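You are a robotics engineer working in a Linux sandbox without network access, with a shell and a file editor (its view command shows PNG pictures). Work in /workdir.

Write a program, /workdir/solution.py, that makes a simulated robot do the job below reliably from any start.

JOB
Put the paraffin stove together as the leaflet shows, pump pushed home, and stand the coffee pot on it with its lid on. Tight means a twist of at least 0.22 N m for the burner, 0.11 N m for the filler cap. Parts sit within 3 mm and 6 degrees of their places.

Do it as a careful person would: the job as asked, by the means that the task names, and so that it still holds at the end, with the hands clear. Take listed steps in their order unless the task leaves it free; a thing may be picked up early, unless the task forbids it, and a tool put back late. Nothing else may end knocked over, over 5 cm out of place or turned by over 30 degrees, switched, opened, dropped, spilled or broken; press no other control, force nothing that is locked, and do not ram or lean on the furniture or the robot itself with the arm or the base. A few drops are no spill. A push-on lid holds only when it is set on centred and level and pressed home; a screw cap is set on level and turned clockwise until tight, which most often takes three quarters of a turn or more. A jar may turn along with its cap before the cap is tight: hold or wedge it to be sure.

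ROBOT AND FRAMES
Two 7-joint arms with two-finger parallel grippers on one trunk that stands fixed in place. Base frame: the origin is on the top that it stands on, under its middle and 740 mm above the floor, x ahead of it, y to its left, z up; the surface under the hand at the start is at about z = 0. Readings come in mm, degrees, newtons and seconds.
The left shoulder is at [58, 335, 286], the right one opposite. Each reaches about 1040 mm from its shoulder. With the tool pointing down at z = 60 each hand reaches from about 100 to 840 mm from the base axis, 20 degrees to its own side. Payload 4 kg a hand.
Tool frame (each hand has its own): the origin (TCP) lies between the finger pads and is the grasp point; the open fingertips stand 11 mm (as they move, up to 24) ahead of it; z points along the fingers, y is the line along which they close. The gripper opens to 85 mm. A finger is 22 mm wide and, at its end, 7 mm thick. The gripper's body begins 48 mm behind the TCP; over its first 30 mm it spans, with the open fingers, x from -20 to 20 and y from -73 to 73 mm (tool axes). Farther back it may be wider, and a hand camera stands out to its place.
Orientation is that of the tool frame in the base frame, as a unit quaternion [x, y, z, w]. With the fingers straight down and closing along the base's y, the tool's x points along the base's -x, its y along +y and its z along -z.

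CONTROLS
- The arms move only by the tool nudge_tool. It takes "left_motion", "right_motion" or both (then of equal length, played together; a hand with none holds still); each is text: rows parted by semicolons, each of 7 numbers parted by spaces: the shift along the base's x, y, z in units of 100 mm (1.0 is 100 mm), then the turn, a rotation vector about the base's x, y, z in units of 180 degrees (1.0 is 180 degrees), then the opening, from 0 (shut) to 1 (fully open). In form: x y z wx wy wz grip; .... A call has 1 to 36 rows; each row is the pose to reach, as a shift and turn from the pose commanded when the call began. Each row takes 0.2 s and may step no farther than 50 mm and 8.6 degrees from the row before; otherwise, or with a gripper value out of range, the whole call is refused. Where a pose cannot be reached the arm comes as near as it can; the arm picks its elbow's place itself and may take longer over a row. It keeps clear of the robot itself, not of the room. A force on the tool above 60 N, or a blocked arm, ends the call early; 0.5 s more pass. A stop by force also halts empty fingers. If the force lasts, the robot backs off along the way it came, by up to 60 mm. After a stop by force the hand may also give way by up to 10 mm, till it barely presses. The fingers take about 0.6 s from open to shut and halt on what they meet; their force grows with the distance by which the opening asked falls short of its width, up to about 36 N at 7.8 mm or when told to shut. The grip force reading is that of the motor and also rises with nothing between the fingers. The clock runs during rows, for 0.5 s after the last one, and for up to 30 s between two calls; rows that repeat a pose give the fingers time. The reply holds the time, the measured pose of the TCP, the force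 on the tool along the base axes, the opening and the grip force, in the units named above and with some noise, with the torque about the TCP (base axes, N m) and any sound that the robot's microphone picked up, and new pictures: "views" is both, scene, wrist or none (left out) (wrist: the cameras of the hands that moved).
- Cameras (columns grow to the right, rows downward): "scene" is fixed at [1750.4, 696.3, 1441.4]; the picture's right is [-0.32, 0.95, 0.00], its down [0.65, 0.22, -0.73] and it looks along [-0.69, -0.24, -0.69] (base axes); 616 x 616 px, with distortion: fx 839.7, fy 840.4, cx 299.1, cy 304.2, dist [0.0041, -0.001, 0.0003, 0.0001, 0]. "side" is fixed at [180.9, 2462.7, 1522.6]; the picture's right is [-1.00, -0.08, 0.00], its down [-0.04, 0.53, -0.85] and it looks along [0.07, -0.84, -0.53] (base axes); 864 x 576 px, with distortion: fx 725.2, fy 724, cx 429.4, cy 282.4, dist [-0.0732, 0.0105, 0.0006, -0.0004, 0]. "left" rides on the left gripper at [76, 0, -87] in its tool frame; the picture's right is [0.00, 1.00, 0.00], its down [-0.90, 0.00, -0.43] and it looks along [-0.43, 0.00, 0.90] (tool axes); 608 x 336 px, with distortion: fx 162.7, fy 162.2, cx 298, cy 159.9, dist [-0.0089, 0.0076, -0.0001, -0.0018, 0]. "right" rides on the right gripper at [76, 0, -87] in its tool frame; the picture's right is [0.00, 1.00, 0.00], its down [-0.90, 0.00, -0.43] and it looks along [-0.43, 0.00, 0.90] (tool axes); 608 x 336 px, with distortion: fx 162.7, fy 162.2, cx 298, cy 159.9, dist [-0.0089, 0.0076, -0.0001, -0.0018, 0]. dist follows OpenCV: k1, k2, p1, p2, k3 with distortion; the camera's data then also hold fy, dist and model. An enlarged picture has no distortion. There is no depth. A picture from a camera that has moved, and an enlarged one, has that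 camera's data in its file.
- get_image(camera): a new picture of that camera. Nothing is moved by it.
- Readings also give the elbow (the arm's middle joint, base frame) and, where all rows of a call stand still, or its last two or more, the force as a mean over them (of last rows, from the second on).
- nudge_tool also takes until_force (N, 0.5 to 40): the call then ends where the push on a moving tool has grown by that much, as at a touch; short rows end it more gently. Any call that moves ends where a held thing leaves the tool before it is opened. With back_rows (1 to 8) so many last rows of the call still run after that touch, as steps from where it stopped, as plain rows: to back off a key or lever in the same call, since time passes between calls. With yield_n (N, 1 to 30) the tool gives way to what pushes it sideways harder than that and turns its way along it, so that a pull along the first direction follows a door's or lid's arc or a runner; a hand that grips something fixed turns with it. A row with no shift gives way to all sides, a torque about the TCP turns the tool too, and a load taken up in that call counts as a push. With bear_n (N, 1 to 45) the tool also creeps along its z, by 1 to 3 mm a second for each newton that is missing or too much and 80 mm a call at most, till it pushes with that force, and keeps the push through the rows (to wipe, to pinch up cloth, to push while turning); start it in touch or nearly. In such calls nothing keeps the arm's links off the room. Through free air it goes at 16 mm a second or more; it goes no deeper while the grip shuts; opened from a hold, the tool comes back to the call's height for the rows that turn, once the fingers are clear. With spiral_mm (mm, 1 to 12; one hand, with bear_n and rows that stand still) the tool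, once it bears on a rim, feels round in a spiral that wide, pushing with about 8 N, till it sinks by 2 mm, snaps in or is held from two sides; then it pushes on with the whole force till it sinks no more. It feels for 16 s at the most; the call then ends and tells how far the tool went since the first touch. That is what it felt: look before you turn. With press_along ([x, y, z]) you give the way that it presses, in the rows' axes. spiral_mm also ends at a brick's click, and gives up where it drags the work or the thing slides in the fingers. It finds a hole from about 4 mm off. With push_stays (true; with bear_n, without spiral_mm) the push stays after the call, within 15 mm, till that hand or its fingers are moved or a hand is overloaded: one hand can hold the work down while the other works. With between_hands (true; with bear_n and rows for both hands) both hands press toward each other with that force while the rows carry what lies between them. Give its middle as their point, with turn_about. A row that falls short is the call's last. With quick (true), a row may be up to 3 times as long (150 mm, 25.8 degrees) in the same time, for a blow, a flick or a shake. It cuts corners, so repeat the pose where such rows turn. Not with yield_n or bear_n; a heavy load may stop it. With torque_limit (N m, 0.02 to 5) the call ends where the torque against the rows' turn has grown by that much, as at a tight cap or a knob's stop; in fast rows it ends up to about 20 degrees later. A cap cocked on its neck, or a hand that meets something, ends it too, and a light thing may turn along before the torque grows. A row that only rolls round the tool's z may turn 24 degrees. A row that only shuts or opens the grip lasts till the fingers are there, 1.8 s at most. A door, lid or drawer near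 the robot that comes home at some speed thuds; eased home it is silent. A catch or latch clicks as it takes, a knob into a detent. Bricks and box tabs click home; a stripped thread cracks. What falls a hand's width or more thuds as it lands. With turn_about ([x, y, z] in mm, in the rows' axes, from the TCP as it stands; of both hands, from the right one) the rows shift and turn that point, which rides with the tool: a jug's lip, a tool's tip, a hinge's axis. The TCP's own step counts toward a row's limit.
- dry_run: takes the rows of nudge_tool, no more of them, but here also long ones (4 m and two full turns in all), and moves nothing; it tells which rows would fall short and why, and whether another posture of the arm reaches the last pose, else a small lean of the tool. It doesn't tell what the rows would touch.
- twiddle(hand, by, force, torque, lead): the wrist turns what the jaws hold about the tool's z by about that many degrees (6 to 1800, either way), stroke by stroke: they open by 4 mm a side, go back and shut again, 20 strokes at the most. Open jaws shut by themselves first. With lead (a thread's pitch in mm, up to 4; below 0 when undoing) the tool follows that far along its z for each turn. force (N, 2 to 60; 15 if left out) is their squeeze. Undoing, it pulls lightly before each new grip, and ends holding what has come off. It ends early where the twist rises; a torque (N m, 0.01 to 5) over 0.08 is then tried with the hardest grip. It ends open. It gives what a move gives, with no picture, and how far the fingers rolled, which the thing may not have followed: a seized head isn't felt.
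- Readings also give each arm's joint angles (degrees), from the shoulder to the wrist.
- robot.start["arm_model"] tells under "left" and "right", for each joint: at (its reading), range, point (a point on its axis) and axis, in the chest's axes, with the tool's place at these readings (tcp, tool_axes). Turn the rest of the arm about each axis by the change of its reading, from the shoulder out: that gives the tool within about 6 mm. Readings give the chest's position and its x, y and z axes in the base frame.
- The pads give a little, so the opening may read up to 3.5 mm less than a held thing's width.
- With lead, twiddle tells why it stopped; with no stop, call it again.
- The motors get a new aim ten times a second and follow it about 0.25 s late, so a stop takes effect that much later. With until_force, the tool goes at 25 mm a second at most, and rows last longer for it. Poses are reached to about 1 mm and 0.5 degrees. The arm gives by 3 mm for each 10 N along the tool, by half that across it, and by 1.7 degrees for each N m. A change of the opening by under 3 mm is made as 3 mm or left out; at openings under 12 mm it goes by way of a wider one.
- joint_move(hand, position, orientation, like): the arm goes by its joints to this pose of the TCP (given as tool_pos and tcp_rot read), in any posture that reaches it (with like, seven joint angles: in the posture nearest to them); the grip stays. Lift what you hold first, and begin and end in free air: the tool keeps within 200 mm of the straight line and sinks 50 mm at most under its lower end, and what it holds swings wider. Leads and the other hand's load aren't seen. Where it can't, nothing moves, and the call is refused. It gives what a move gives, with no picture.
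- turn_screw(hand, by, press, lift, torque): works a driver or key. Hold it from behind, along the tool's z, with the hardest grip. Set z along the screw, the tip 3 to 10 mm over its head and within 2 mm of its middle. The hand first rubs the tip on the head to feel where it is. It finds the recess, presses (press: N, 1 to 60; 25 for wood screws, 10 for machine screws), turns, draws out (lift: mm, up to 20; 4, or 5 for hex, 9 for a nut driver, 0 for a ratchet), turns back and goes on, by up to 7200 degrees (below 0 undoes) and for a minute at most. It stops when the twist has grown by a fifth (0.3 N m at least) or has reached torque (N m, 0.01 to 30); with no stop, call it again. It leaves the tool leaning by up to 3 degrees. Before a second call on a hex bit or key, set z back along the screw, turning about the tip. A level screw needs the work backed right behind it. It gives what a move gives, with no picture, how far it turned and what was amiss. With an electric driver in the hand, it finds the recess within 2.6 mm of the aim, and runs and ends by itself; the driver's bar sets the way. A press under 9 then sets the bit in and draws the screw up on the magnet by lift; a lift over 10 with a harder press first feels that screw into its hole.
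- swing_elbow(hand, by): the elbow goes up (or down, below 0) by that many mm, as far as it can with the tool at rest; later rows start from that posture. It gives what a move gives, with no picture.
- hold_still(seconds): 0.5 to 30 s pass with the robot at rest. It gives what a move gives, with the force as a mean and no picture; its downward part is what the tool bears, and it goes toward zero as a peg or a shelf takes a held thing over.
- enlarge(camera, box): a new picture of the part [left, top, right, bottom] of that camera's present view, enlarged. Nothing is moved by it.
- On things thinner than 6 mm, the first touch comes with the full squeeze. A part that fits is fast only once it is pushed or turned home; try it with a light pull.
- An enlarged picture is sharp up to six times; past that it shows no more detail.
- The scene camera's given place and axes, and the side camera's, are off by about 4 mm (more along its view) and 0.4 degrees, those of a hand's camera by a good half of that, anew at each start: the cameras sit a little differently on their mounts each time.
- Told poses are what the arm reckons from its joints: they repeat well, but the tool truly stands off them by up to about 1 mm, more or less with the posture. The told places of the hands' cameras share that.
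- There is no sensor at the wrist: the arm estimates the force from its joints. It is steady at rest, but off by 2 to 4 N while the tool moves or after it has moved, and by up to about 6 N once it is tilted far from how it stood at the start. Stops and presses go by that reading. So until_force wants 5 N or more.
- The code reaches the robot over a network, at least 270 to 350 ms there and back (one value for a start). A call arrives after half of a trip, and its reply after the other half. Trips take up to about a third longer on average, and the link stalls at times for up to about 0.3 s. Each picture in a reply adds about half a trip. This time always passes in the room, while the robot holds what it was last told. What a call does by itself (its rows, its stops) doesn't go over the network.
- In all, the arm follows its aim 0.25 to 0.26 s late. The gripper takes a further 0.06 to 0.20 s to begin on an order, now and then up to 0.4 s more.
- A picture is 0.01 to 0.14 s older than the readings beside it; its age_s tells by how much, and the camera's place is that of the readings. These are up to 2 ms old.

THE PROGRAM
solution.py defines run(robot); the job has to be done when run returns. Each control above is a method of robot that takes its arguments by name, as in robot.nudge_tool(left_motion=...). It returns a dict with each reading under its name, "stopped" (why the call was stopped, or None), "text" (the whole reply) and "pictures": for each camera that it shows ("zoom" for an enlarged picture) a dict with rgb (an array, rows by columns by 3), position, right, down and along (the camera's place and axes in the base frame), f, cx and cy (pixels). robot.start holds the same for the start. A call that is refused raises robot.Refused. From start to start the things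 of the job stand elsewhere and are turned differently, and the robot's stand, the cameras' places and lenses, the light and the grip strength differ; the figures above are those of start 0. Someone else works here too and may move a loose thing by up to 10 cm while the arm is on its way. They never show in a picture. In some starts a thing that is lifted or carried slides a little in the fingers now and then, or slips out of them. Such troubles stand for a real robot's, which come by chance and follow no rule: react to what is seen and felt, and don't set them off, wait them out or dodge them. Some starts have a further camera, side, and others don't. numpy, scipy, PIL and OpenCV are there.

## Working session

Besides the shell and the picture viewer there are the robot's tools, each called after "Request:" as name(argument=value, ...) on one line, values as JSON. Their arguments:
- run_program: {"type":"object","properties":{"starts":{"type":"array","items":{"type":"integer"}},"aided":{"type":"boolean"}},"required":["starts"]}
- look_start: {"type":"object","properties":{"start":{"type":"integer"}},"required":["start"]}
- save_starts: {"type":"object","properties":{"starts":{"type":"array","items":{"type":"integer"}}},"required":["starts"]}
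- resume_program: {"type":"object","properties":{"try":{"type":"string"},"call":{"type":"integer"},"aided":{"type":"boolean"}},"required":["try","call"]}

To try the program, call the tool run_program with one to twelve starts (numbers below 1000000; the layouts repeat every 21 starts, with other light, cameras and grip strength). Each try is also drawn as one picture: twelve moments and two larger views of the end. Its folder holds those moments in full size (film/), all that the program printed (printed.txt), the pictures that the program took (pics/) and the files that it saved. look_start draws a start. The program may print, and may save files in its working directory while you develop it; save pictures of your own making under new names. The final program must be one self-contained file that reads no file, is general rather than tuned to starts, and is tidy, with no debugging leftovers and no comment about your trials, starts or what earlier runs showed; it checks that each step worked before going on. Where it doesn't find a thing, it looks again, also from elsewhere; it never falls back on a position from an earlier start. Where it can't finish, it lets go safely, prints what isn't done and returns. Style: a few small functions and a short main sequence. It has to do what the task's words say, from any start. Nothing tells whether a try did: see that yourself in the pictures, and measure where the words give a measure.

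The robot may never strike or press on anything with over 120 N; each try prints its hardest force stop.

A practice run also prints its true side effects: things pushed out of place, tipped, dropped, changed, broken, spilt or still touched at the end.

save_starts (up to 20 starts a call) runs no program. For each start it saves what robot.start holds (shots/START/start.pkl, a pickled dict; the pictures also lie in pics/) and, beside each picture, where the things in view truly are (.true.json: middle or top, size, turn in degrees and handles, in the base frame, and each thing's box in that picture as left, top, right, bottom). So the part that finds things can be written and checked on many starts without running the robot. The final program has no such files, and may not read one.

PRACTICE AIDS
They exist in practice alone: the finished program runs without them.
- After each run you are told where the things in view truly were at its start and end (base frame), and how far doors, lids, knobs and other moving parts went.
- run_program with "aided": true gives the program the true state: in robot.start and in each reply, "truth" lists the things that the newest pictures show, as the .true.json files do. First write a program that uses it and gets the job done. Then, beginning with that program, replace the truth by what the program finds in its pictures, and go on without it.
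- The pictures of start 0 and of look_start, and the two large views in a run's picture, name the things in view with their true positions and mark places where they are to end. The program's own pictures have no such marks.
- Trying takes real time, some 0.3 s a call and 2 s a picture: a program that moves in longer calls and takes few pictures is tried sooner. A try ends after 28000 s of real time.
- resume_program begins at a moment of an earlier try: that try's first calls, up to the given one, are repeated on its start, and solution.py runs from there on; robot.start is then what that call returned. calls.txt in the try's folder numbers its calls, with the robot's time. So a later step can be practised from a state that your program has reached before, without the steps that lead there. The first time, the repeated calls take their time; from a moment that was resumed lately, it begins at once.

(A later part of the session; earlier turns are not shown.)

```bash
cd /workdir && cat dev/manip.py dev/main.py dev/devrun.py; cat tmp/seg.sh tmp/segj.sh
```

```text
# ---------------------------------------------------------------- taking and placing

def close_on(hand, thing, tool, grasp):
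    """From close by, goes on to the grasp and shuts the fingers."""
    hand.settle(tool @ shift(z=-NEAR))
    hand.move(tool, 5, until_force=12)
    arrived = apart(hand.pose, tool)[0] < 4.5
    if arrived:
        hand.set_grip(0)
    if not arrived or abs(hand.opening - grasp.width) > max(1.2, min(3, grasp.width / 3)):
        let_go(hand, grasp.width)
        thing.lost = hand.other.held is not thing
        raise hand.snagged(tool, f"missed the {thing.kind}")


def pick(hand, thing, grasp, tool, lifts):
    """Takes the thing, keeping it in view as the hand comes near, and lifts it by those shifts."""
    thing.pose = tool @ inv(grasp.pose)
    hand.other.park()
    hand.set_grip(FULL)
    hand.travel(tool @ shift(z=-HOVER))
    for _ in range(4):
        if not recheck(hand.cell, thing, [hand.zoom(thing.corners, 18)]):
            raise thing.missed()
        near = thing.pose @ grasp.pose @ shift(z=-NEAR)
        if apart(tool, near)[1] > 30:
            thing.rest_at(thing.pose)
            raise Failed(f"the {thing.kind} lies the other way round")
        if apart(hand.pose, near)[0] < 2.5:
            break
        hand.set_grip(min(FULL, grasp.width + GAPE))
        hand.settle(near)
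    close_on(hand, thing, thing.pose @ grasp.pose, grasp)
    hand.hold(thing, grasp)
    for lift in lifts:
        hand.settle(frame(lift) @ hand.aim, 10)


def let_go(hand, width=None):
    hand.held = None
    hand.set_grip(min(FULL, (width or hand.opening) + GAPE))
    hand.move(hand.aim @ shift(z=-HOVER), 15)


def hand_over(taker, costs):
    """Takes what the other hand holds, by a grasp that costs little later on."""
    giver, thing = taker.other, taker.other.held
    grasp, pose = meeting(taker, costs)
    taker.park()
    giver.travel(pose @ inv(giver.in_hand))
    taker.set_grip(min(FULL, grasp.width + GAPE))
    taker.travel(thing.pose @ grasp.pose @ shift(z=-HOVER))
    look_in_hand(giver, [hand.zoom(thing.corners, 15) for hand in (giver, taker)])
    close_on(taker, thing, thing.pose @ grasp.pose, grasp)
    taker.hold(thing, grasp)
    let_go(giver)


def tool_for(hand, spot):
    """The tool's pose with the held thing on that spot, or None where the hand can't put it there."""
    (cost,), (tool,) = grasp_costs(hand, hand.held, shift(z=3) @ spot, grasp_now(hand), lifting, hand.cell.obstacles())
    return shift(z=-3) @ tool if np.isfinite(cost) else None


def set_down(hand, spot):
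    """Puts the held thing on the table."""
    thing, tool = hand.held, tool_for(hand, spot)
    if tool is None:
        raise Failed(f"the {thing.kind} can't be put down as planned")
    spot = tool @ hand.in_hand
    hand.travel(shift(z=60) @ tool)
    hand.settle(shift(z=35) @ tool)
    look_in_hand(hand, [hand.zoom(thing.corners, 15)])
    hand.settle(shift(z=30) @ spot @ inv(hand.in_hand))
    hand.move(shift(z=-3) @ spot @ inv(hand.in_hand), 2, until_force=6)
    let_go(hand)
    thing.rest_at(spot)


def put_aside(hand):
    """Sets the held thing back, or down wherever there is room for it."""
    thing = hand.held
    hand.other.park()
    spots = [spot for rest in (thing.next_rest, *thing.tumbles) for spot in free_spots(hand.cell, thing, rest, 40)]
    for spot in (thing.rest, *spots):
        if tool_for(hand, spot) is not None:
            return set_down(hand, spot)
    raise Failed(f"there is no room to put the {thing.kind} down")


def started(cell, step):
    """Whether a part that is pushed or screwed in is some way in already, so that it must not be lifted."""
    off = inv(cell.the(step.base).pose @ step.seat) @ cell.the(step.kind).pose
    return bool(step.holds) and norm(off[:2, 3]) < 5 and abs(off[2, 3]) < min(20, step.entry - 6) and tilt(off) < 8


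def way_out(cell, step):
    """The shifts that lift the step's part clear; one that hangs in the mouth of its seat is drawn out first."""
    goal = cell.the(step.base).pose @ step.seat
    *aside, out = apply(inv(goal), cell.the(step.kind).pose[:3, 3])
    hanging = step.kind == "pump" and norm(aside) < 10 and out < step.entry + 5
    return [] if started(cell, step) else [(step.entry + 10 - out) * goal[:3, 2]] * int(hanging) + [60 * Z]


def back_off(cell, step):
    """Takes the hands clear after something went wrong; a held part stays in its hand."""
    goal = cell.the(step.base).pose @ step.seat
    for hand in sorted(cell.hands, key=lambda hand: not hand.held):
        hand.aim = hand.pose
        if hand.duty in ("parked", "watching") or hand.pose[2, 3] > 300:
            continue
        with suppress(Failed):
            if hand.held and not started(cell, step):
                near = norm((hand.held.pose - goal)[:3, 3]) < step.entry + 20
                hand.move(frame((step.entry + 20) * goal[:3, 2] if near else 30 * Z) @ hand.pose, 5)
            else:
                let_go(hand, hand.width if hand.held else hand.opening)


def look_before_seat(hand, step, goal, busy=None):
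    """Finds the held part and its base anew; a part that can't be made out is put down, to be taken afresh."""
    if not look_in_hand(hand, watch(hand, hand.held, hand.cell.the(step.base), apply(goal, step.entry * Z), busy)):
        put_aside(hand)
        raise Failed(f"the {step.kind} could not be made out in the fingers")


def bring(hand, step, seat):
    """Carries the held part to just before its seat."""
    goal = hand.cell.the(step.base).pose @ seat
    tool = goal @ inv(hand.in_hand)
    hand.other.park()
    hand.travel(hover(step, goal) @ tool)
    busy = hand.body_points(hand.pose, tool, tool @ shift(z=-HOVER))
    look_before_seat(hand, step, goal, busy)


def line_up(hand, step, seat):
    """Moves the part before its seat, and looks, until it is in line with it. Gives the tool's pose at the seat."""
    base = hand.cell.the(step.base)
    for _ in range(4):
        goal = base.pose @ seat
        tool = goal @ inv(hand.in_hand)
        hand.settle(hover(step, goal, 0) @ tool)
        look_before_seat(hand, step, goal)
        distance, angle = apart(tool, base.pose @ seat @ inv(hand.in_hand))
        if distance < 2.5 and angle < 1.5:
            break
    return base.pose @ seat @ inv(hand.in_hand)


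def steady(hand, base, hold):
    """Takes hold of the tank."""
    tool = base.pose @ hold.pose
    hand.set_grip(hold.width + GAPE)
    hand.travel(tool @ shift(z=-HOVER))
    close_on(hand, base, tool, hold)
    hand.duty = "holding"


def shortfall(hand, tool, way):
    return (hand.pose[:3, 3] - tool[:3, 3]) @ way


def lower(hand, step, tool, way):
    """Sets the part on its seat; where it meets an edge, it is tried a little to each side. Gives the tool's pose at the seat."""
    for aside in (0 * X, *2 * SPINS[::4, :3, 0]):
        aim = frame(aside) @ tool
        hand.settle(frame((step.entry + 3) * way) @ aim)
        hand.move(frame(-step.past * way) @ aim, 2, until_force=9)
        log("   lowered", round(shortfall(hand, aim, way), 2))  # dev
        if shortfall(hand, aim, way) <= step.slack:
            return aim
        hand.move(frame((step.entry + 3) * way) @ aim, 5)
    raise Failed(f"the {step.kind} didn't go in")


def insert(hand, step, tool, way):
    """Puts the pump's leather into the tube. Gives the tool's pose at the seat."""
    hand.settle(frame((step.entry + 3) * way) @ tool)
    hand.move(frame((step.entry - 20) * way) @ tool, 3, until_force=9)
    return tool


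def push_home(hand, step, tool, way):
    """Pushes the pump in, step by step, until the hands have come as close together as it takes."""
    holder = hand.other.pose
    hand.move(frame(12 * way) @ tool, 3, until_force=20)
    if shortfall(hand, tool, way) > 25:
        raise Failed("the pump didn't go in")
    for _ in range(20):
        short = shortfall(hand, tool, way) - shortfall(hand.other, holder, way)
        force = hand.read("contact_force") @ way
        log("   push", round(short, 1), round(force, 1))  # dev
        if force > 48 or (short < 1 and force > 12):
            break
        hand.move(frame(-3 * way) @ hand.aim, 2)
    hand.move(frame(max(0, force) / 1.4 * way) @ hand.aim, 3)


def screw(hand, step, tool, way):
    """Starts the thread with the part as it is held, then takes it squarely and turns it until it is tight."""
    thing, width = hand.held, hand.width
    axis, start = frame((tool @ hand.in_hand)[:3, 3]), hand.aim
    if shortfall(hand, tool, way) > 2.5:
        hand.play([shift(z=-0.2 * i) @ axis @ turn(Z, -8 * i) @ inv(axis) @ start for i in range(1, 12)], torque_limit=0.6)
    square = thing.variants(tool @ hand.in_hand) @ GRASPS[thing.kind][0].pose
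    square = min(square, key=lambda pose: apart(pose, tool)[1])
    height, hand.held, tight = max(0, shortfall(hand, tool, way)), None, 0
    hand.set_grip(width + 12)
    for _ in range(30):
        hand.settle(shift(z=height) @ square)
        stopped = hand.command("twiddle", hand=hand.side, by=120, lead=1.5, torque=step.torque, force=20)
        log("   twiddled", round(height, 2), hand.posture[6].round(), stopped)  # dev
        hand.grip = width + 12
        height, tight = max(0, height - 0.5), tight + 1 if stopped else 0
        if tight == 2:
            break
    else:
        raise Failed(f"the {thing.kind} doesn't come tight")
    hand.aim = hand.pose


def lean_in(hand, step, tool, way):
    """Leans a leg inward as far as its socket lets it, so that it won't give under the ring and the pot."""
    pivot = tool @ hand.in_hand @ shift(z=step.entry / 2)
    hand.move(pivot @ turn(Y, -1.4) @ inv(pivot) @ tool)


def inspect(hand, thing, step):
    """Checks that the part sits in its place."""
    cell, base = hand.cell, hand.cell.the(step.base)
    views = watch(hand, thing, base, apply(base.pose @ step.seat, step.entry * Z))
    goal = base.pose @ step.seat
    moves = grid(6, 6, 14) if step.kind != "pump" else grid(14, 14, 4)
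    thing.lost = not locate(cell, thing, views, goal, moves, FREE, frame(apply(goal, thing.shape.middle)))
    off = inv(goal) @ thing.pose
    distance = norm(apply(off, thing.shape.middle) - thing.shape.middle)
    angle = np.degrees(np.arccos(min(1, off[2, 2]))) if thing.shape.symmetric else apart(off, np.eye(4))[1]
    log(f"== {thing.kind} off {distance:.1f} mm {angle:.1f} deg", show(off))  # dev
    thing.level, thing.dropped = thing.pose[2, 3], thing.dropped or thing.lost
    if thing.lost or distance > 2.5 or angle > 5:
        raise Failed(f"the {thing.kind} doesn't sit in its place")


def install(hand, step):
    """Fits the part that the hand holds."""
    cell, thing, base = hand.cell, hand.held, hand.cell.the(step.base)
    (_, tool, hold), = seat_costs(hand, thing, step, grasp_now(hand))
    seat = inv(base.pose) @ tool @ hand.in_hand
    if not started(cell, step):
        bring(hand, step, seat)
        tool = step.enter(hand, step, line_up(hand, step, seat), (base.pose @ seat)[:3, 2])
    if hold:
        steady(hand.other, base, hold)
    if step.finish:
        step.finish(hand, step, tool, (base.pose @ seat)[:3, 2])
    let_go(hand, hand.width)
    thing.pose = base.pose @ seat
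    if hold:
        let_go(hand.other)
    inspect(hand, thing, step)
    if step.kind == "pot":
        thing.rest_at(frame(thing.pose[:3, 3], (base.pose @ step.seat)[:3, :3]))
    else:
        base.shape = base.shape.joined(thing.shape, inv(base.pose) @ thing.pose if step.kind in ("leg", "ring") else step.seat)
        cell.things.remove(thing)
# ---------------------------------------------------------------- the job

# A part goes to its seat on its base along the seat's z, of which the last "entry" mm lie in or on the base.
# It may stop "slack" mm short when it is first set on.
Step = namedtuple("Step", "kind base seat entry slack past enter finish holds torque", defaults=(2, 2, lower, None, (), 0))
STEPS = [
    Step("pump", "tank", TUBE @ shift(z=27), 67, enter=insert, finish=push_home, holds=socket_holds(SOCKETS[1])),
    Step("filler cap", "tank", FILLER_STUD @ shift(z=78), 10, 7.5, finish=screw, holds=socket_holds(*SOCKETS), torque=0.2),
    Step("spirit cup", "tank", shift(z=90), 14, 5),
    Step("burner", "tank", shift(z=93), 11, 8, finish=screw, holds=socket_holds(*SOCKETS), torque=0.35),
    Step("small cap", "tank", shift(z=137), 14, 6, past=8),
    Step("large cap", "tank", shift(z=137), 22, 6, past=8),
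    *(Step("leg", "tank", socket @ shift(z=20), 38, 6, past=6, finish=lean_in) for socket in SOCKETS),
    Step("ring", "tank", shift(z=176), 9, 5, past=0.5),
    Step("pot", "tank", shift(z=186), 3, 8, past=0.5),
    Step("lid", "pot", shift(z=81), 11, 5, past=1.5),
]
TRIES = 8


def carry_out(thing, plan, grasp, tool, lifts=(60 * Z,)):
    pick(plan.hand, thing, grasp, tool, lifts)
    while plan.after:
        plan = plan.after
        hand_over(plan.hand, plan.cost)
    if plan.spot is not None:
        set_down(plan.hand, plan.spot)


def fetch(cell, thing, step):
    """Gets the part into a hand that can fit it. Gives that hand."""
    for _ in range(6):
        for hand in cell.hands:
            if hand.held is thing:
                if np.isfinite(fit_costs(cell, thing, step, grasp_now(hand))[hand][0]):
                    return hand
                put_aside(hand)
        carry_out(thing, *choose(cell, thing, step), way_out(cell, step))
    raise Failed(f"the {thing.kind} can't be got hold of in the right way")


def make_room(cell, step):
    """Moves the tank where both hands can't work well on it as it stands."""
    for hand in cell.hands:
        if hand.held:
            put_aside(hand)
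    if choice := choose_stand(cell, STEPS):
        carry_out(cell.the("tank"), *choice)


def assemble(cell, step):
    log("######", step.kind)  # dev
    install(fetch(cell, cell.the(step.kind), step), step)


def persist(cell, action, step):
    """Tries the action until it works; after each failure the hands draw back and whatever is missing is looked for."""
    for _ in range(TRIES):
        find_lost(cell)
        try:
            return action(cell, step)
        except Failed as trouble:
            print(f"Trying again: {trouble}.")
            log("!!!! FAILED", trouble)  # dev
            back_off(cell, step)
    raise Failed(f"the {step.kind} could not be fitted")


def clear_hands(cell):
    for hand in cell.hands:
        with suppress(Failed):
            if hand.held:
                put_aside(hand)
            hand.park()


def run(robot):
    robot = begin(robot)  # dev
    cell, steps = Cell(robot), list(STEPS)
    try:
        survey(cell)
        persist(cell, make_room, steps[0])
        while steps:
            persist(cell, assemble, steps[0])
            steps.pop(0)
        print("The stove is put together and the pot stands on it with its lid on.")
    except Failed as trouble:
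        print(f"Stopped: {trouble}. Not fitted: {', '.join(step.kind for step in steps)}.")
    clear_hands(cell)
    log("cpu", round(time.process_time() - robot.t0))  # dev
# ---- development only
LOG = None
def log(*a):
    print(*a, file=LOG, flush=True)
LAX = False
class Counted:
    def __init__(self, robot):
        self.robot, self.n, self.start, self.Refused, self.t0 = robot, 0, robot.start, robot.Refused, time.process_time()
        self.seen = {}
    def __getattr__(self, name):
        def call(**a):
            self.n += 1
            try: r = getattr(self.robot, name)(**a)
            except self.Refused as e:
                log(f'#{self.n} {name} REFUSED {e}'); raise
            sides = [s for s in ('left', 'right') if f'{s}_motion' in a or a.get('hand') == s]
            opts = {k: v for k, v in a.items() if k not in ('left_motion', 'right_motion', 'position', 'orientation', 'like', 'hand')}
            extra = [l for l in r.get('text', '').split('\n') if l and not l.startswith(('time:', 'left_', 'right_', 'chest ', 'head pan', 'hardest press', 'stops so far', 'left joints allow', 'right joints allow', 'truth'))]
            if name == 'enlarge': extra = []
            if name == 'dry_run': sides, extra = [], extra[:2]
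            log(f'#{self.n} t={r.get("time")} {name} {opts or ""}', *[f'{s[0].upper()} p={r[s + "_tool_pos"]} F={r[s + "_contact_force"]} T={r[s + "_ft_torque"]} w={r[s + "_opening"]} g={r[s + "_finger_force"]}' + (f' q={np.round(r[s + "_joint angles"]).astype(int).tolist()}' if name == 'joint_move' else '') for s in sides], ' | '.join(extra)[:420])
            for t in r.get('truth') or []:
                key = t['name'] if t['name'] != 'stove leg' else None; v = (*t['centre'], t['tilt'], t['yaw'] if 'tank' in t['name'] or 'coffee pot' == t['name'][-10:] or not key else 0)
                if v not in self.seen.get(key, [])[-(1 if key else 9):]:
                    self.seen.setdefault(key, []).append(v); log('#0 T', t['name'], *(int(x) for x in v))
            return r
        return call
def at(t, dx=0, z=0, dyaw=0): return shift(t['centre'][0], t['centre'][1], z) @ turn(Z, t['yaw'] + dyaw) @ shift(dx)
def truth_poses(T):
    W = {}
    for t in T:
        n = t['name']
        simple = {'spirit cup': 'spirit cup', 'small burner cap': 'small cap', 'large burner cap': 'large cap', 'filler cap': 'filler cap', 'burner peg': 'peg', 'pot ring': 'ring', 'coffee pot lid': 'lid', 'copper coffee pot': 'pot', 'stove leaflet': 'leaflet'}
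        if n in simple: W[simple[n]] = at(t)
        elif n == 'stove tank': W['tank'] = at(t, 2.5)
        elif n == 'pump plunger': W['pump'] = at(t, -48, 20, -90) @ turn(Y, 90); W['pump rest'] = at(t, 0, 0, -90)
        elif n == 'burner': W['burner'] = frame(t['centre']) @ turn(Y, t['tilt']) @ shift(z=-29)
        elif n == 'leg stand': W['leg stand'] = at(t, 0, 0, -90)
    if 'leg stand' not in W:
        L = [t for t in T if t['name'] == 'stove leg']; t = dict(L[0], centre=np.mean([l['centre'] for l in L], 0)); W['leg stand'] = at(t, 6)
    return W
def layout_of(start):
    A = pickle.load(open('/workdir/tmp/allth.pkl', 'rb'))
    k = min(A, key=lambda k: sum(norm(np.subtract(t['centre'], A[k][t['name']]['centre'])) if t['name'] in A[k] else 100 for t in start['truth'] if t['name'] != 'stove leg'))
    return k, list(A[k].values())
def truth_world(cell, T):
    W = truth_poses(T)
    cell.things = [Thing(k, p) for k, p in W.items()] + [Thing('leg', W['leg stand'] @ p) for p in LEG_PLACES]
    if 'peg' in W:
        P = W['peg']; cell.wall = np.r_[P[:2, 1], P[:2, 1] @ P[:2, 3] + 575]
def save(cell, name):
    robot = cell.robot; cell.robot = None; pics = cell.reading.pop('pictures', None)
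    pickle.dump(cell, open(f'ck_{name}_{robot.n}.pkl', 'wb')); cell.robot = robot
    log(f'==== checkpoint {name} call {robot.n} cpu {time.process_time() - robot.t0:.0f}')
def restore(robot, pattern):
    f = sorted(glob.glob('/workdir/runs/' + pattern))[-1]
    cell = pickle.load(open(f, 'rb')); cell.robot = robot; robot.n = int(f.split('_')[-1][:-4]); cell.reading.update(robot.start)
    for h in cell.hands:
        if not hasattr(h, 'aim'): h.aim = h.pose
    return cell
def begin(robot):
    global LOG
    import __main__
    for c in (Cell, Hand, Arm, Thing, Shape, View):
        c.__module__ = '__main__'; setattr(__main__, c.__name__, c)
    LOG = open('log.txt', 'w')
    return Counted(robot)
SHOT = [0]
def keep(name, views, items):
    SHOT[0] += 1
    with open('fits.pkl', 'ab') as f:
        pickle.dump(dict(n=SHOT[0], kind=name, pose=items[0][1], pieces=len(items[0][0].pieces), views=[dict(told=v.told, mount=v.mount.copy(), f=v.f, centre=v.centre, blockers=[(s.pieces, p) for s, p in v.blockers if len(s.pieces) < 12]) for v in views]), f)
    sheet([overlay(v, items) for v in views], f'fit{SHOT[0]:03d}_{name.replace(" ", "_")}.jpg')
# seg.sh run from-regex nth lines
awk -v p="$2" -v n="$3" '$0~p{c++} c>=n{print}' runs/$1/log.txt | grep -v "enlarge\|joint_move" | sed -E 's/ypr//g; s/  */ /g; s/ T=\[[^]]*\]//; s/ t=[0-9.]*//; s/nudge_tool //; s/\[ /[/g; s/ moved .*\] \[/ [/' | cut -c1-150 | head -$4
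awk -v p="$2" -v n="$3" '$0~p{c++} c>=n{print}' runs/$1/log.txt | grep -v "enlarge" | sed -E 's/ypr//g; s/  */ /g; s/ T=\[[^]]*\]//; s/ t=[0-9.]*//; s/nudge_tool //; s/joint_move/J/; s/\[ /[/g; s/ moved .*\] \[/ [/; s/ g=[0-9.]*//; s/, /,/g' | cut -c1-${W:-170} | head -$4
```

```bash
cd /workdir && sh tmp/segj.sh 029_start139 '###### pot' 1 170
```

```text
###### pot
plan pot left 20.0 grasp 194 first 10.1 None
#816 J R p=[507.4,-451.7,463.9] F=[1.6,-1.0,-0.9] w=18.0 q=[-28,18,2,61,-22,98,-36] 
#817 J R p=[223.3,-613.0,595.3] F=[1.0,-0.9,0.0] w=18.0 q=[-58,-5,2,60,0,105,0] 
#818 L p=[545.3,44.8,267.6] F=[-0.9,0.2,-0.4] w=85.0 
#819 J L p=[546.5,45.8,300.2] F=[-1.5,0.3,-1.3] w=85.0 q=[30,36,1,56,-1,87,-41] 
#820 J L p=[775.0,-25.1,251.4] F=[0.3,-0.4,0.3] w=85.0 q=[24,45,0,62,-12,33,-4] 
#821 J L p=[934.0,100.8,299.7] F=[0.2,0.4,1.4] w=85.0 q=[18,54,1,69,-22,-22,32] 
#822 J L p=[934.5,100.2,74.3] F=[0.7,0.0,0.6] w=85.0 q=[18,77,0,65,-14,-41,23] 
 located pot 0.55 [999.08 -0.89 -2.14] [78.67 -0. 0. ] [0.55 0.55 0.55 0.3 ]
#824 L p=[934.6,100.5,74.5] F=[0.6,0.1,0.6] w=23.8 
#825 L p=[961.6,96.0,66.6] F=[-0.6,-0.4,0.2] w=23.8 
 located pot 0.54 [999.15 -0.8 -2.06] [78.74 -0. 0. ] [0.54 0.54 0.52 0.5 ]
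#827 L p=[961.3,95.5,66.5] F=[-0.1,-0.7,-0.1] w=23.8 
#828 {'until_force': 12} L p=[1002.0,89.6,57.7] F=[1.2,-0.1,1.0] w=23.8 
#829 L p=[1003.0,86.7,64.7] F=[0.5,-1.6,4.3] w=12.2 
#830 L p=[996.1,91.9,84.0] F=[0.3,-1.2,-3.3] w=10.8 stopped in row 6 (left hand): the arm was blocked; the commanded pose is now the measured one
!!!! FAILED the left hand was stopped on its way
#831 L p=[990.7,93.7,85.4] F=[0.4,0.2,-2.3] w=10.8 stopped in row 7 (left hand): the arm was blocked; the commanded pose is now the measured one
###### pot
#832 J L p=[987.4,47.3,98.5] F=[1.1,-1.4,-0.9] w=10.8 q=[19,78,6,41,-2,-5,12] stopped (left hand): the arm was blocked; the commanded pose is now the measured one
!!!! FAILED the left hand was stopped on its way
#833 L p=[981.1,50.2,91.8] F=[0.8,-0.3,-2.9] w=10.8 stopped in row 7 (left hand): the arm was blocked; the commanded pose is now the measured one
###### pot
#834 J L p=[972.5,49.9,112.9] F=[1.3,0.3,1.6] w=10.8 q=[19,74,4,36,0,15,13] stopped (left hand): the arm was blocked; the commanded pose is now the measured one
!!!! FAILED the left hand was stopped on its way
#835 L p=[963.4,53.2,97.7] F=[0.7,-0.4,-2.2] w=10.8 stopped in row 7 (left hand): the arm was blocked; the commanded pose is now the measured one
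###### pot
#836 J L p=[939.5,60.8,127.7] F=[1.3,-0.5,3.8] w=10.8 q=[18,71,2,32,1,32,14] stopped (left hand): the arm was blocked; the commanded pose is now the measured one
!!!! FAILED the left hand was stopped on its way
#837 L p=[933.1,63.3,130.9] F=[0.0,-0.4,-3.0] w=10.8 
###### pot
#838 J L p=[892.2,76.4,160.4] F=[1.1,0.1,-6.2] w=10.8 q=[18,67,1,28,2,52,15] stopped (left hand): the arm was blocked; the commanded pose is now the measured one
!!!! FAILED the left hand was stopped on its way
#839 L p=[890.5,77.5,169.3] F=[1.0,-0.9,-2.6] w=11.5 
###### pot
#840 J L p=[778.8,115.6,435.2] F=[1.0,-0.4,-5.2] w=11.5 q=[18,42,0,31,2,74,16] 
#841 J L p=[686.8,9.2,362.1] F=[0.2,-0.3,-5.1] w=11.5 q=[11,49,-1,34,-37,86,62] 
#842 J L p=[641.4,-23.6,440.2] F=[0.1,-1.4,-4.1] w=11.5 q=[4,57,-2,37,-76,99,108] 
#843 J L p=[641.3,-24.1,294.1] F=[-0.4,1.4,-4.1] w=11.5 q=[4,63,-3,49,-73,94,127] 
#844 J R p=[504.3,-451.8,428.8] F=[0.7,-0.3,-0.8] w=18.0 q=[-33,23,1,62,-29,102,-28] 
#845 J R p=[591.1,-143.9,287.5] F=[-0.2,-1.2,-1.7] w=18.0 q=[-9,51,-1,65,-56,97,-57] 
 located tank 0.62 [556.38 -9.07 -0.67] [-18.34 0. 0. ] [0.62 0.62 0.49 0.45]
 located pot 0.29 [557.54 -9.01 224.58] [-21.69 -1.5 -20.01] [0.12 0.22 0.17 0.29]
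 located pot 0.40 [560.46 -10.62 222.97] [-9.49 -3.42 -18.86] [0.29 0.4 0.34 0.22]
!!!! FAILED the pot has slid in the fingers
#850 L p=[642.1,-23.6,324.2] F=[-0.2,-0.3,-4.7] w=11.5 
###### pot
#851 J R p=[504.4,-455.1,429.5] F=[0.9,-0.5,-0.6] w=18.0 q=[-34,23,0,63,-29,101,-28] 
#852 J R p=[222.8,-613.2,594.6] F=[1.6,-0.7,0.6] w=18.0 q=[-52,-5,7,60,1,105,-1] 
#853 J L p=[641.4,-23.4,324.2] F=[0.2,-0.8,-4.6] w=11.5 q=[4,62,-4,48,-73,94,123] 
#854 J L p=[158.2,-126.7,300.7] F=[-1.8,0.9,-5.3] w=11.5 q=[51,49,-4,61,-41,112,139] 
#855 J L p=[158.4,-125.6,122.7] F=[-2.5,1.7,-4.7] w=11.5 q=[51,63,-4,68,-37,97,152] 
#856 L p=[158.1,-126.9,98.4] F=[-2.6,1.6,-4.0] w=11.5 
 located pot 0.45 [178.44 -39.62 35.79] [-89.95 0.3 -0.09] [0.45 0.45 0.38 0.27]
#858 L p=[158.9,-126.8,93.6] F=[-3.1,3.2,-4.3] w=11.5 
#859 {'until_force': 6} L p=[159.3,-127.4,63.5] F=[-2.4,1.3,-4.3] w=11.5 stopped in row 17 (left hand): the force on the tool changed by as much as was asked; the command
#860 L p=[159.0,-126.7,63.6] F=[-2.5,0.0,-1.1] w=25.9 
#861 L p=[219.3,-134.0,96.9] F=[-2.1,1.5,-0.6] w=25.9 
plan pot left 0.7 grasp 135 first 0.3 None
#862 L p=[219.2,-134.2,97.0] F=[-2.1,1.3,-0.6] w=85.3 
#863 J L p=[220.8,-133.7,160.7] F=[-2.2,1.0,-1.6] w=85.3 q=[48,65,-4,54,-36,108,147] 
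#864 J L p=[180.9,-119.3,160.9] F=[-1.9,1.8,-2.6] w=85.3 q=[53,44,-1,83,-32,79,84] 
#865 J L p=[162.6,-49.1,160.5] F=[-0.6,0.2,-0.5] w=85.3 q=[57,22,-2,113,-26,48,19] 
#866 J L p=[162.7,-49.8,146.9] F=[-0.9,0.8,-0.7] w=85.3 q=[57,24,-3,114,-27,46,20] 
 located pot 0.43 [176.71 -38.26 0.75] [-103.21 0. -0. ] [0.35 0.42 0.43 0.41]
#868 L p=[162.8,-49.8,147.2] F=[-0.9,0.8,-0.8] w=18.0 
#869 L p=[148.4,-46.5,121.7] F=[-1.3,-0.5,-0.6] w=18.0 
 located pot 0.58 [177.17 -38.39 0.9 ] [-111.69 0. -0. ] [0.39 0.58 0.58 0.42]
#871 L p=[148.5,-42.6,122.0] F=[-0.7,-0.3,-1.2] w=18.0 
 located pot 0.54 [176.95 -38.31 0.55] [-111.6 0. -0. ] [0.54 0.54 0.54 0.54]
#873 L p=[148.1,-42.3,121.9] F=[-0.5,0.0,-1.5] w=18.0 
#874 {'until_force': 12} L p=[134.1,-44.5,81.6] F=[-2.2,-0.6,-0.2] w=18.0 
#875 L p=[134.0,-44.8,81.8] F=[-2.2,-0.6,-0.6] w=4.0 
#876 L p=[133.7,-44.9,142.4] F=[-0.8,0.5,-5.0] w=4.0 
#877 J L p=[135.3,-46.3,299.3] F=[-1.1,0.8,-4.6] w=4.0 q=[61,15,-2,95,-19,78,23] 
#878 J L p=[193.1,-70.6,302.7] F=[-1.5,1.8,-0.9] w=0.0 q=[56,18,-2,90,-20,77,16] heard: thud | stopped (left hand): the held thing left the tool; the commanded pose is no
!!!! FAILED the pot slipped out of the fingers
#879 J L p=[233.4,-51.7,268.9] F=[-1.0,-0.6,-1.0] w=0.0 q=[66,21,0,88,1,76,8] 
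#881 J L p=[310.5,23.9,240.4] F=[-1.2,0.3,-0.2] w=0.0 q=[26,22,0,103,-35,72,-54] 
#883 J L p=[223.8,43.6,213.0] F=[-1.2,0.5,-0.4] w=0.0 q=[56,13,-2,111,-2,60,23] 
#884 J L p=[169.0,-17.3,256.1] F=[0.2,0.0,-1.1] w=0.0 q=[86,2,-4,120,29,49,102] 
 located pot 0.10 [246.01 -65.94 -0.49] [-62.52 0.2 -0.03] [0.05 0.09 0.1 0.08]
 located pot 0.54 [276.24 -68.65 -0. ] [-83.36 0. -0. ] [0.54 0.54 0.38 0.54]
###### pot
plan pot left 0.7 grasp 135 first 0.3 None
#886 L p=[169.1,-17.2,256.1] F=[0.3,-0.1,-1.2] w=85.3 
#887 J L p=[260.5,-80.3,145.9] F=[-1.3,0.5,-0.1] w=85.3 q=[50,31,-1,101,-25,52,19] 
 located pot 0.55 [275.86 -68.29 1.21] [-83.03 0. -0. ] [0.55 0.55 0.55 0.55]
#889 L p=[260.4,-80.2,146.2] F=[-1.3,0.5,-0.2] w=17.6 
#890 L p=[252.3,-85.8,121.6] F=[-0.7,1.6,0.0] w=17.6 
 located pot 0.55 [276.13 -68.54 0.51] [-83.29 0. -0. ] [0.55 0.55 0.55 0.38]
#892 L p=[253.0,-85.6,120.5] F=[-1.4,1.5,0.2] w=17.6 
#893 {'until_force': 12} L p=[241.7,-94.6,81.7] F=[-0.5,0.7,-1.4] w=17.6 
#894 L p=[241.6,-94.7,81.5] F=[-0.3,0.0,-1.2] w=4.0 
#895 L p=[242.0,-94.8,141.6] F=[-1.0,-0.9,-5.0] w=4.0 
#896 J L p=[243.2,-94.2,299.7] F=[-1.1,-0.3,-4.2] w=4.0 q=[52,21,-2,86,-20,74,5] 
#897 J L p=[566.0,-51.5,307.5] F=[-0.2,-0.3,-2.7] w=4.0 q=[30,36,1,60,-16,72,-37] 
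#898 J R p=[506.8,-446.6,426.4] F=[0.1,-1.3,-0.5] w=18.0 q=[-30,23,3,62,-28,102,-29] 
#899 J R p=[592.1,-143.0,288.0] F=[-0.3,-1.5,-0.9] w=18.0 q=[-8,51,-1,64,-57,98,-58] 
 located tank 0.48 [555. -8.89 -0.92] [-18.14 0. 0. ] [0.48 0.48 0.47 0.48]
 located pot 0.47 [557.4 -9.19 226.82] [-17.52 -0.68 0.84] [0.47 0.47 0.36 0.36]
#904 L p=[563.8,-50.4,275.2] F=[-0.2,0.7,-3.2] w=4.0 
 located tank 0.51 [555.13 -8.86 -1.08] [-18.15 0. 0. ] [0.51 0.51 0.48 0.47]
 located pot 0.44 [554.66 -9.09 194.1 ] [-17.92 0.24 -0.23] [0.44 0.44 0.4 0.33]
#909 L p=[564.3,-51.0,271.2] F=[-0.6,-0.1,-3.1] w=4.0 
#910 {'until_force': 9} L p=[564.4,-50.9,267.2] F=[-0.6,0.1,-0.4] w=4.0 
 lowered 1.25
#911 L p=[563.5,-50.4,267.1] F=[0.0,0.1,-0.4] w=18.0 
#912 L p=[559.6,-26.3,331.4] F=[-0.4,-0.9,-0.9] w=18.0 
 located tank 0.50 [555.86 -8.85 -0.65] [-18. 0. 0.] [0.5 0.49 0.5 0.5 ]
 located pot 0.46 [555.7 -8.47 186.39] [-17.92 -0.5 0.82] [0.46 0.46 0.36 0.26]
== pot off 1.3 mm 1.0 deg [-0.28 0.32 1.04] [0.08 -0.5 0.82]
###### lid
plan lid left 1.1 grasp 2 first 0.4 None
#917 J R p=[504.3,-454.8,430.2] F=[1.2,-1.6,-0.4] w=18.0 q=[-34,23,0,62,-29,101,-28] 
#918 J R p=[222.7,-612.7,594.4] F=[1.9,-1.2,1.2] w=18.0 q=[-52,-5,7,60,1,105,-1] 
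#919 L p=[559.4,-26.3,330.8] F=[-0.3,-0.9,-0.9] w=85.0 
#920 J L p=[560.6,-24.5,369.5] F=[-1.2,0.2,-0.2] w=85.0 q=[28,33,1,53,-17,82,-37] 
#921 J L p=[682.5,132.2,369.8] F=[-0.8,0.8,-0.3] w=85.0 q=[15,44,-1,30,-6,96,28] 
#922 J L p=[735.5,118.3,118.7] F=[0.0,-0.7,-0.1] w=85.0 q=[14,57,-2,51,-5,62,31] 
 located lid 0.83 [745.45 111.08 -0.33] [136.02 -0. -0. ] [0.11 0.83 0.83 0.33]
#924 L p=[735.6,118.1,119.1] F=[0.0,-0.6,-0.1] w=36.4 
#925 L p=[736.6,119.4,91.5] F=[0.4,0.0,-0.3] w=36.4 
 located lid 0.83 [745.17 111.24 -0.15] [136.02 -0. -0. ] [0.83 0.83 0.16 0.21]
#927 L p=[736.5,119.4,91.4] F=[0.4,0.0,0.2] w=36.4 
#928 {'until_force': 12} L p=[743.2,113.0,50.5] F=[-0.8,-0.7,-0.5] w=36.4 
#929 L p=[743.1,113.3,50.7] F=[-0.8,-0.6,-0.4] w=22.0 
#930 L p=[742.5,113.4,110.6] F=[-1.2,-0.3,-2.6] w=22.0 
#931 J L p=[680.4,131.6,370.0] F=[0.0,-0.8,-1.8] w=22.0 q=[14,44,-2,30,-4,95,28] 
#932 J L p=[552.9,-7.5,370.6] F=[-0.9,0.6,-0.8] w=22.0 q=[37,32,2,52,2,84,-17] 
#933 J L p=[553.3,-7.3,368.0] F=[-0.9,0.5,-0.9] w=22.0 q=[37,32,2,52,2,84,-17] 
#934 J R p=[472.4,-414.2,476.1] F=[0.4,-0.4,-0.4] w=18.0 q=[-33,5,0,78,-29,88,-39] 
#935 J R p=[524.5,-124.1,400.8] F=[0.5,-1.3,-2.4] w=18.0 q=[-6,15,0,97,-59,70,-77] 
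 located pot 0.48 [556.44 -9.55 186.21] [-18.04 0. 0. ] [0.48 0.48 0.47 0.48]
 located lid 0.56 [557.35 -9.02 317.67] [162.02 0.34 1.38] [0.56 0.56 0.55 0.39]
#940 L p=[552.7,-9.4,334.6] F=[-0.5,1.4,-1.1] w=22.0 
 located pot 0.49 [556.18 -9.68 186.17] [-18.06 0. 0. ] [0.49 0.49 0.48 0.48]
 located lid 0.63 [556.28 -9.46 283.86] [162.16 -0.41 -1.12] [0.63 0.63 0.63 0.62]
#945 L p=[552.7,-8.6,332.0] F=[0.6,-1.6,-0.8] w=22.0 
#946 {'until_force': 9} L p=[553.1,-8.7,317.8] F=[-0.2,0.7,2.4] w=22.0 
 lowered -0.1
#947 L p=[552.6,-8.3,315.9] F=[-0.8,-0.5,-1.7] w=36.7 
#948 L p=[538.6,-4.1,384.9] F=[0.1,-0.4,-0.7] w=36.7 
 located pot 0.43 [555.69 -9.52 186.21] [-18.07 0. 0. ] [0.43 0.43 0.43 0.43]
 located lid 0.73 [556.63 -10.05 266.5 ] [-18.25 -0.14 0.2 ] [0.73 0.73 0.72 0.73]
== lid off 1.3 mm 0.2 deg [1.06 -0.21 -0.71] [-0.18 -0.14 0.19]
#953 J L p=[386.7,329.9,594.4] F=[0.1,0.0,-0.9] w=36.4 q=[0,-5,1,60,0,105,0] 
#954 J R p=[472.1,-415.3,476.7] F=[0.7,0.1,-1.6] w=18.0 q=[-29,5,5,78,-30,88,-38] 
#955 J R p=[223.1,-613.2,594.8] F=[1.5,-0.6,-1.0] w=18.0 q=[-56,-5,3,60,0,105,0] 
cpu 645
```

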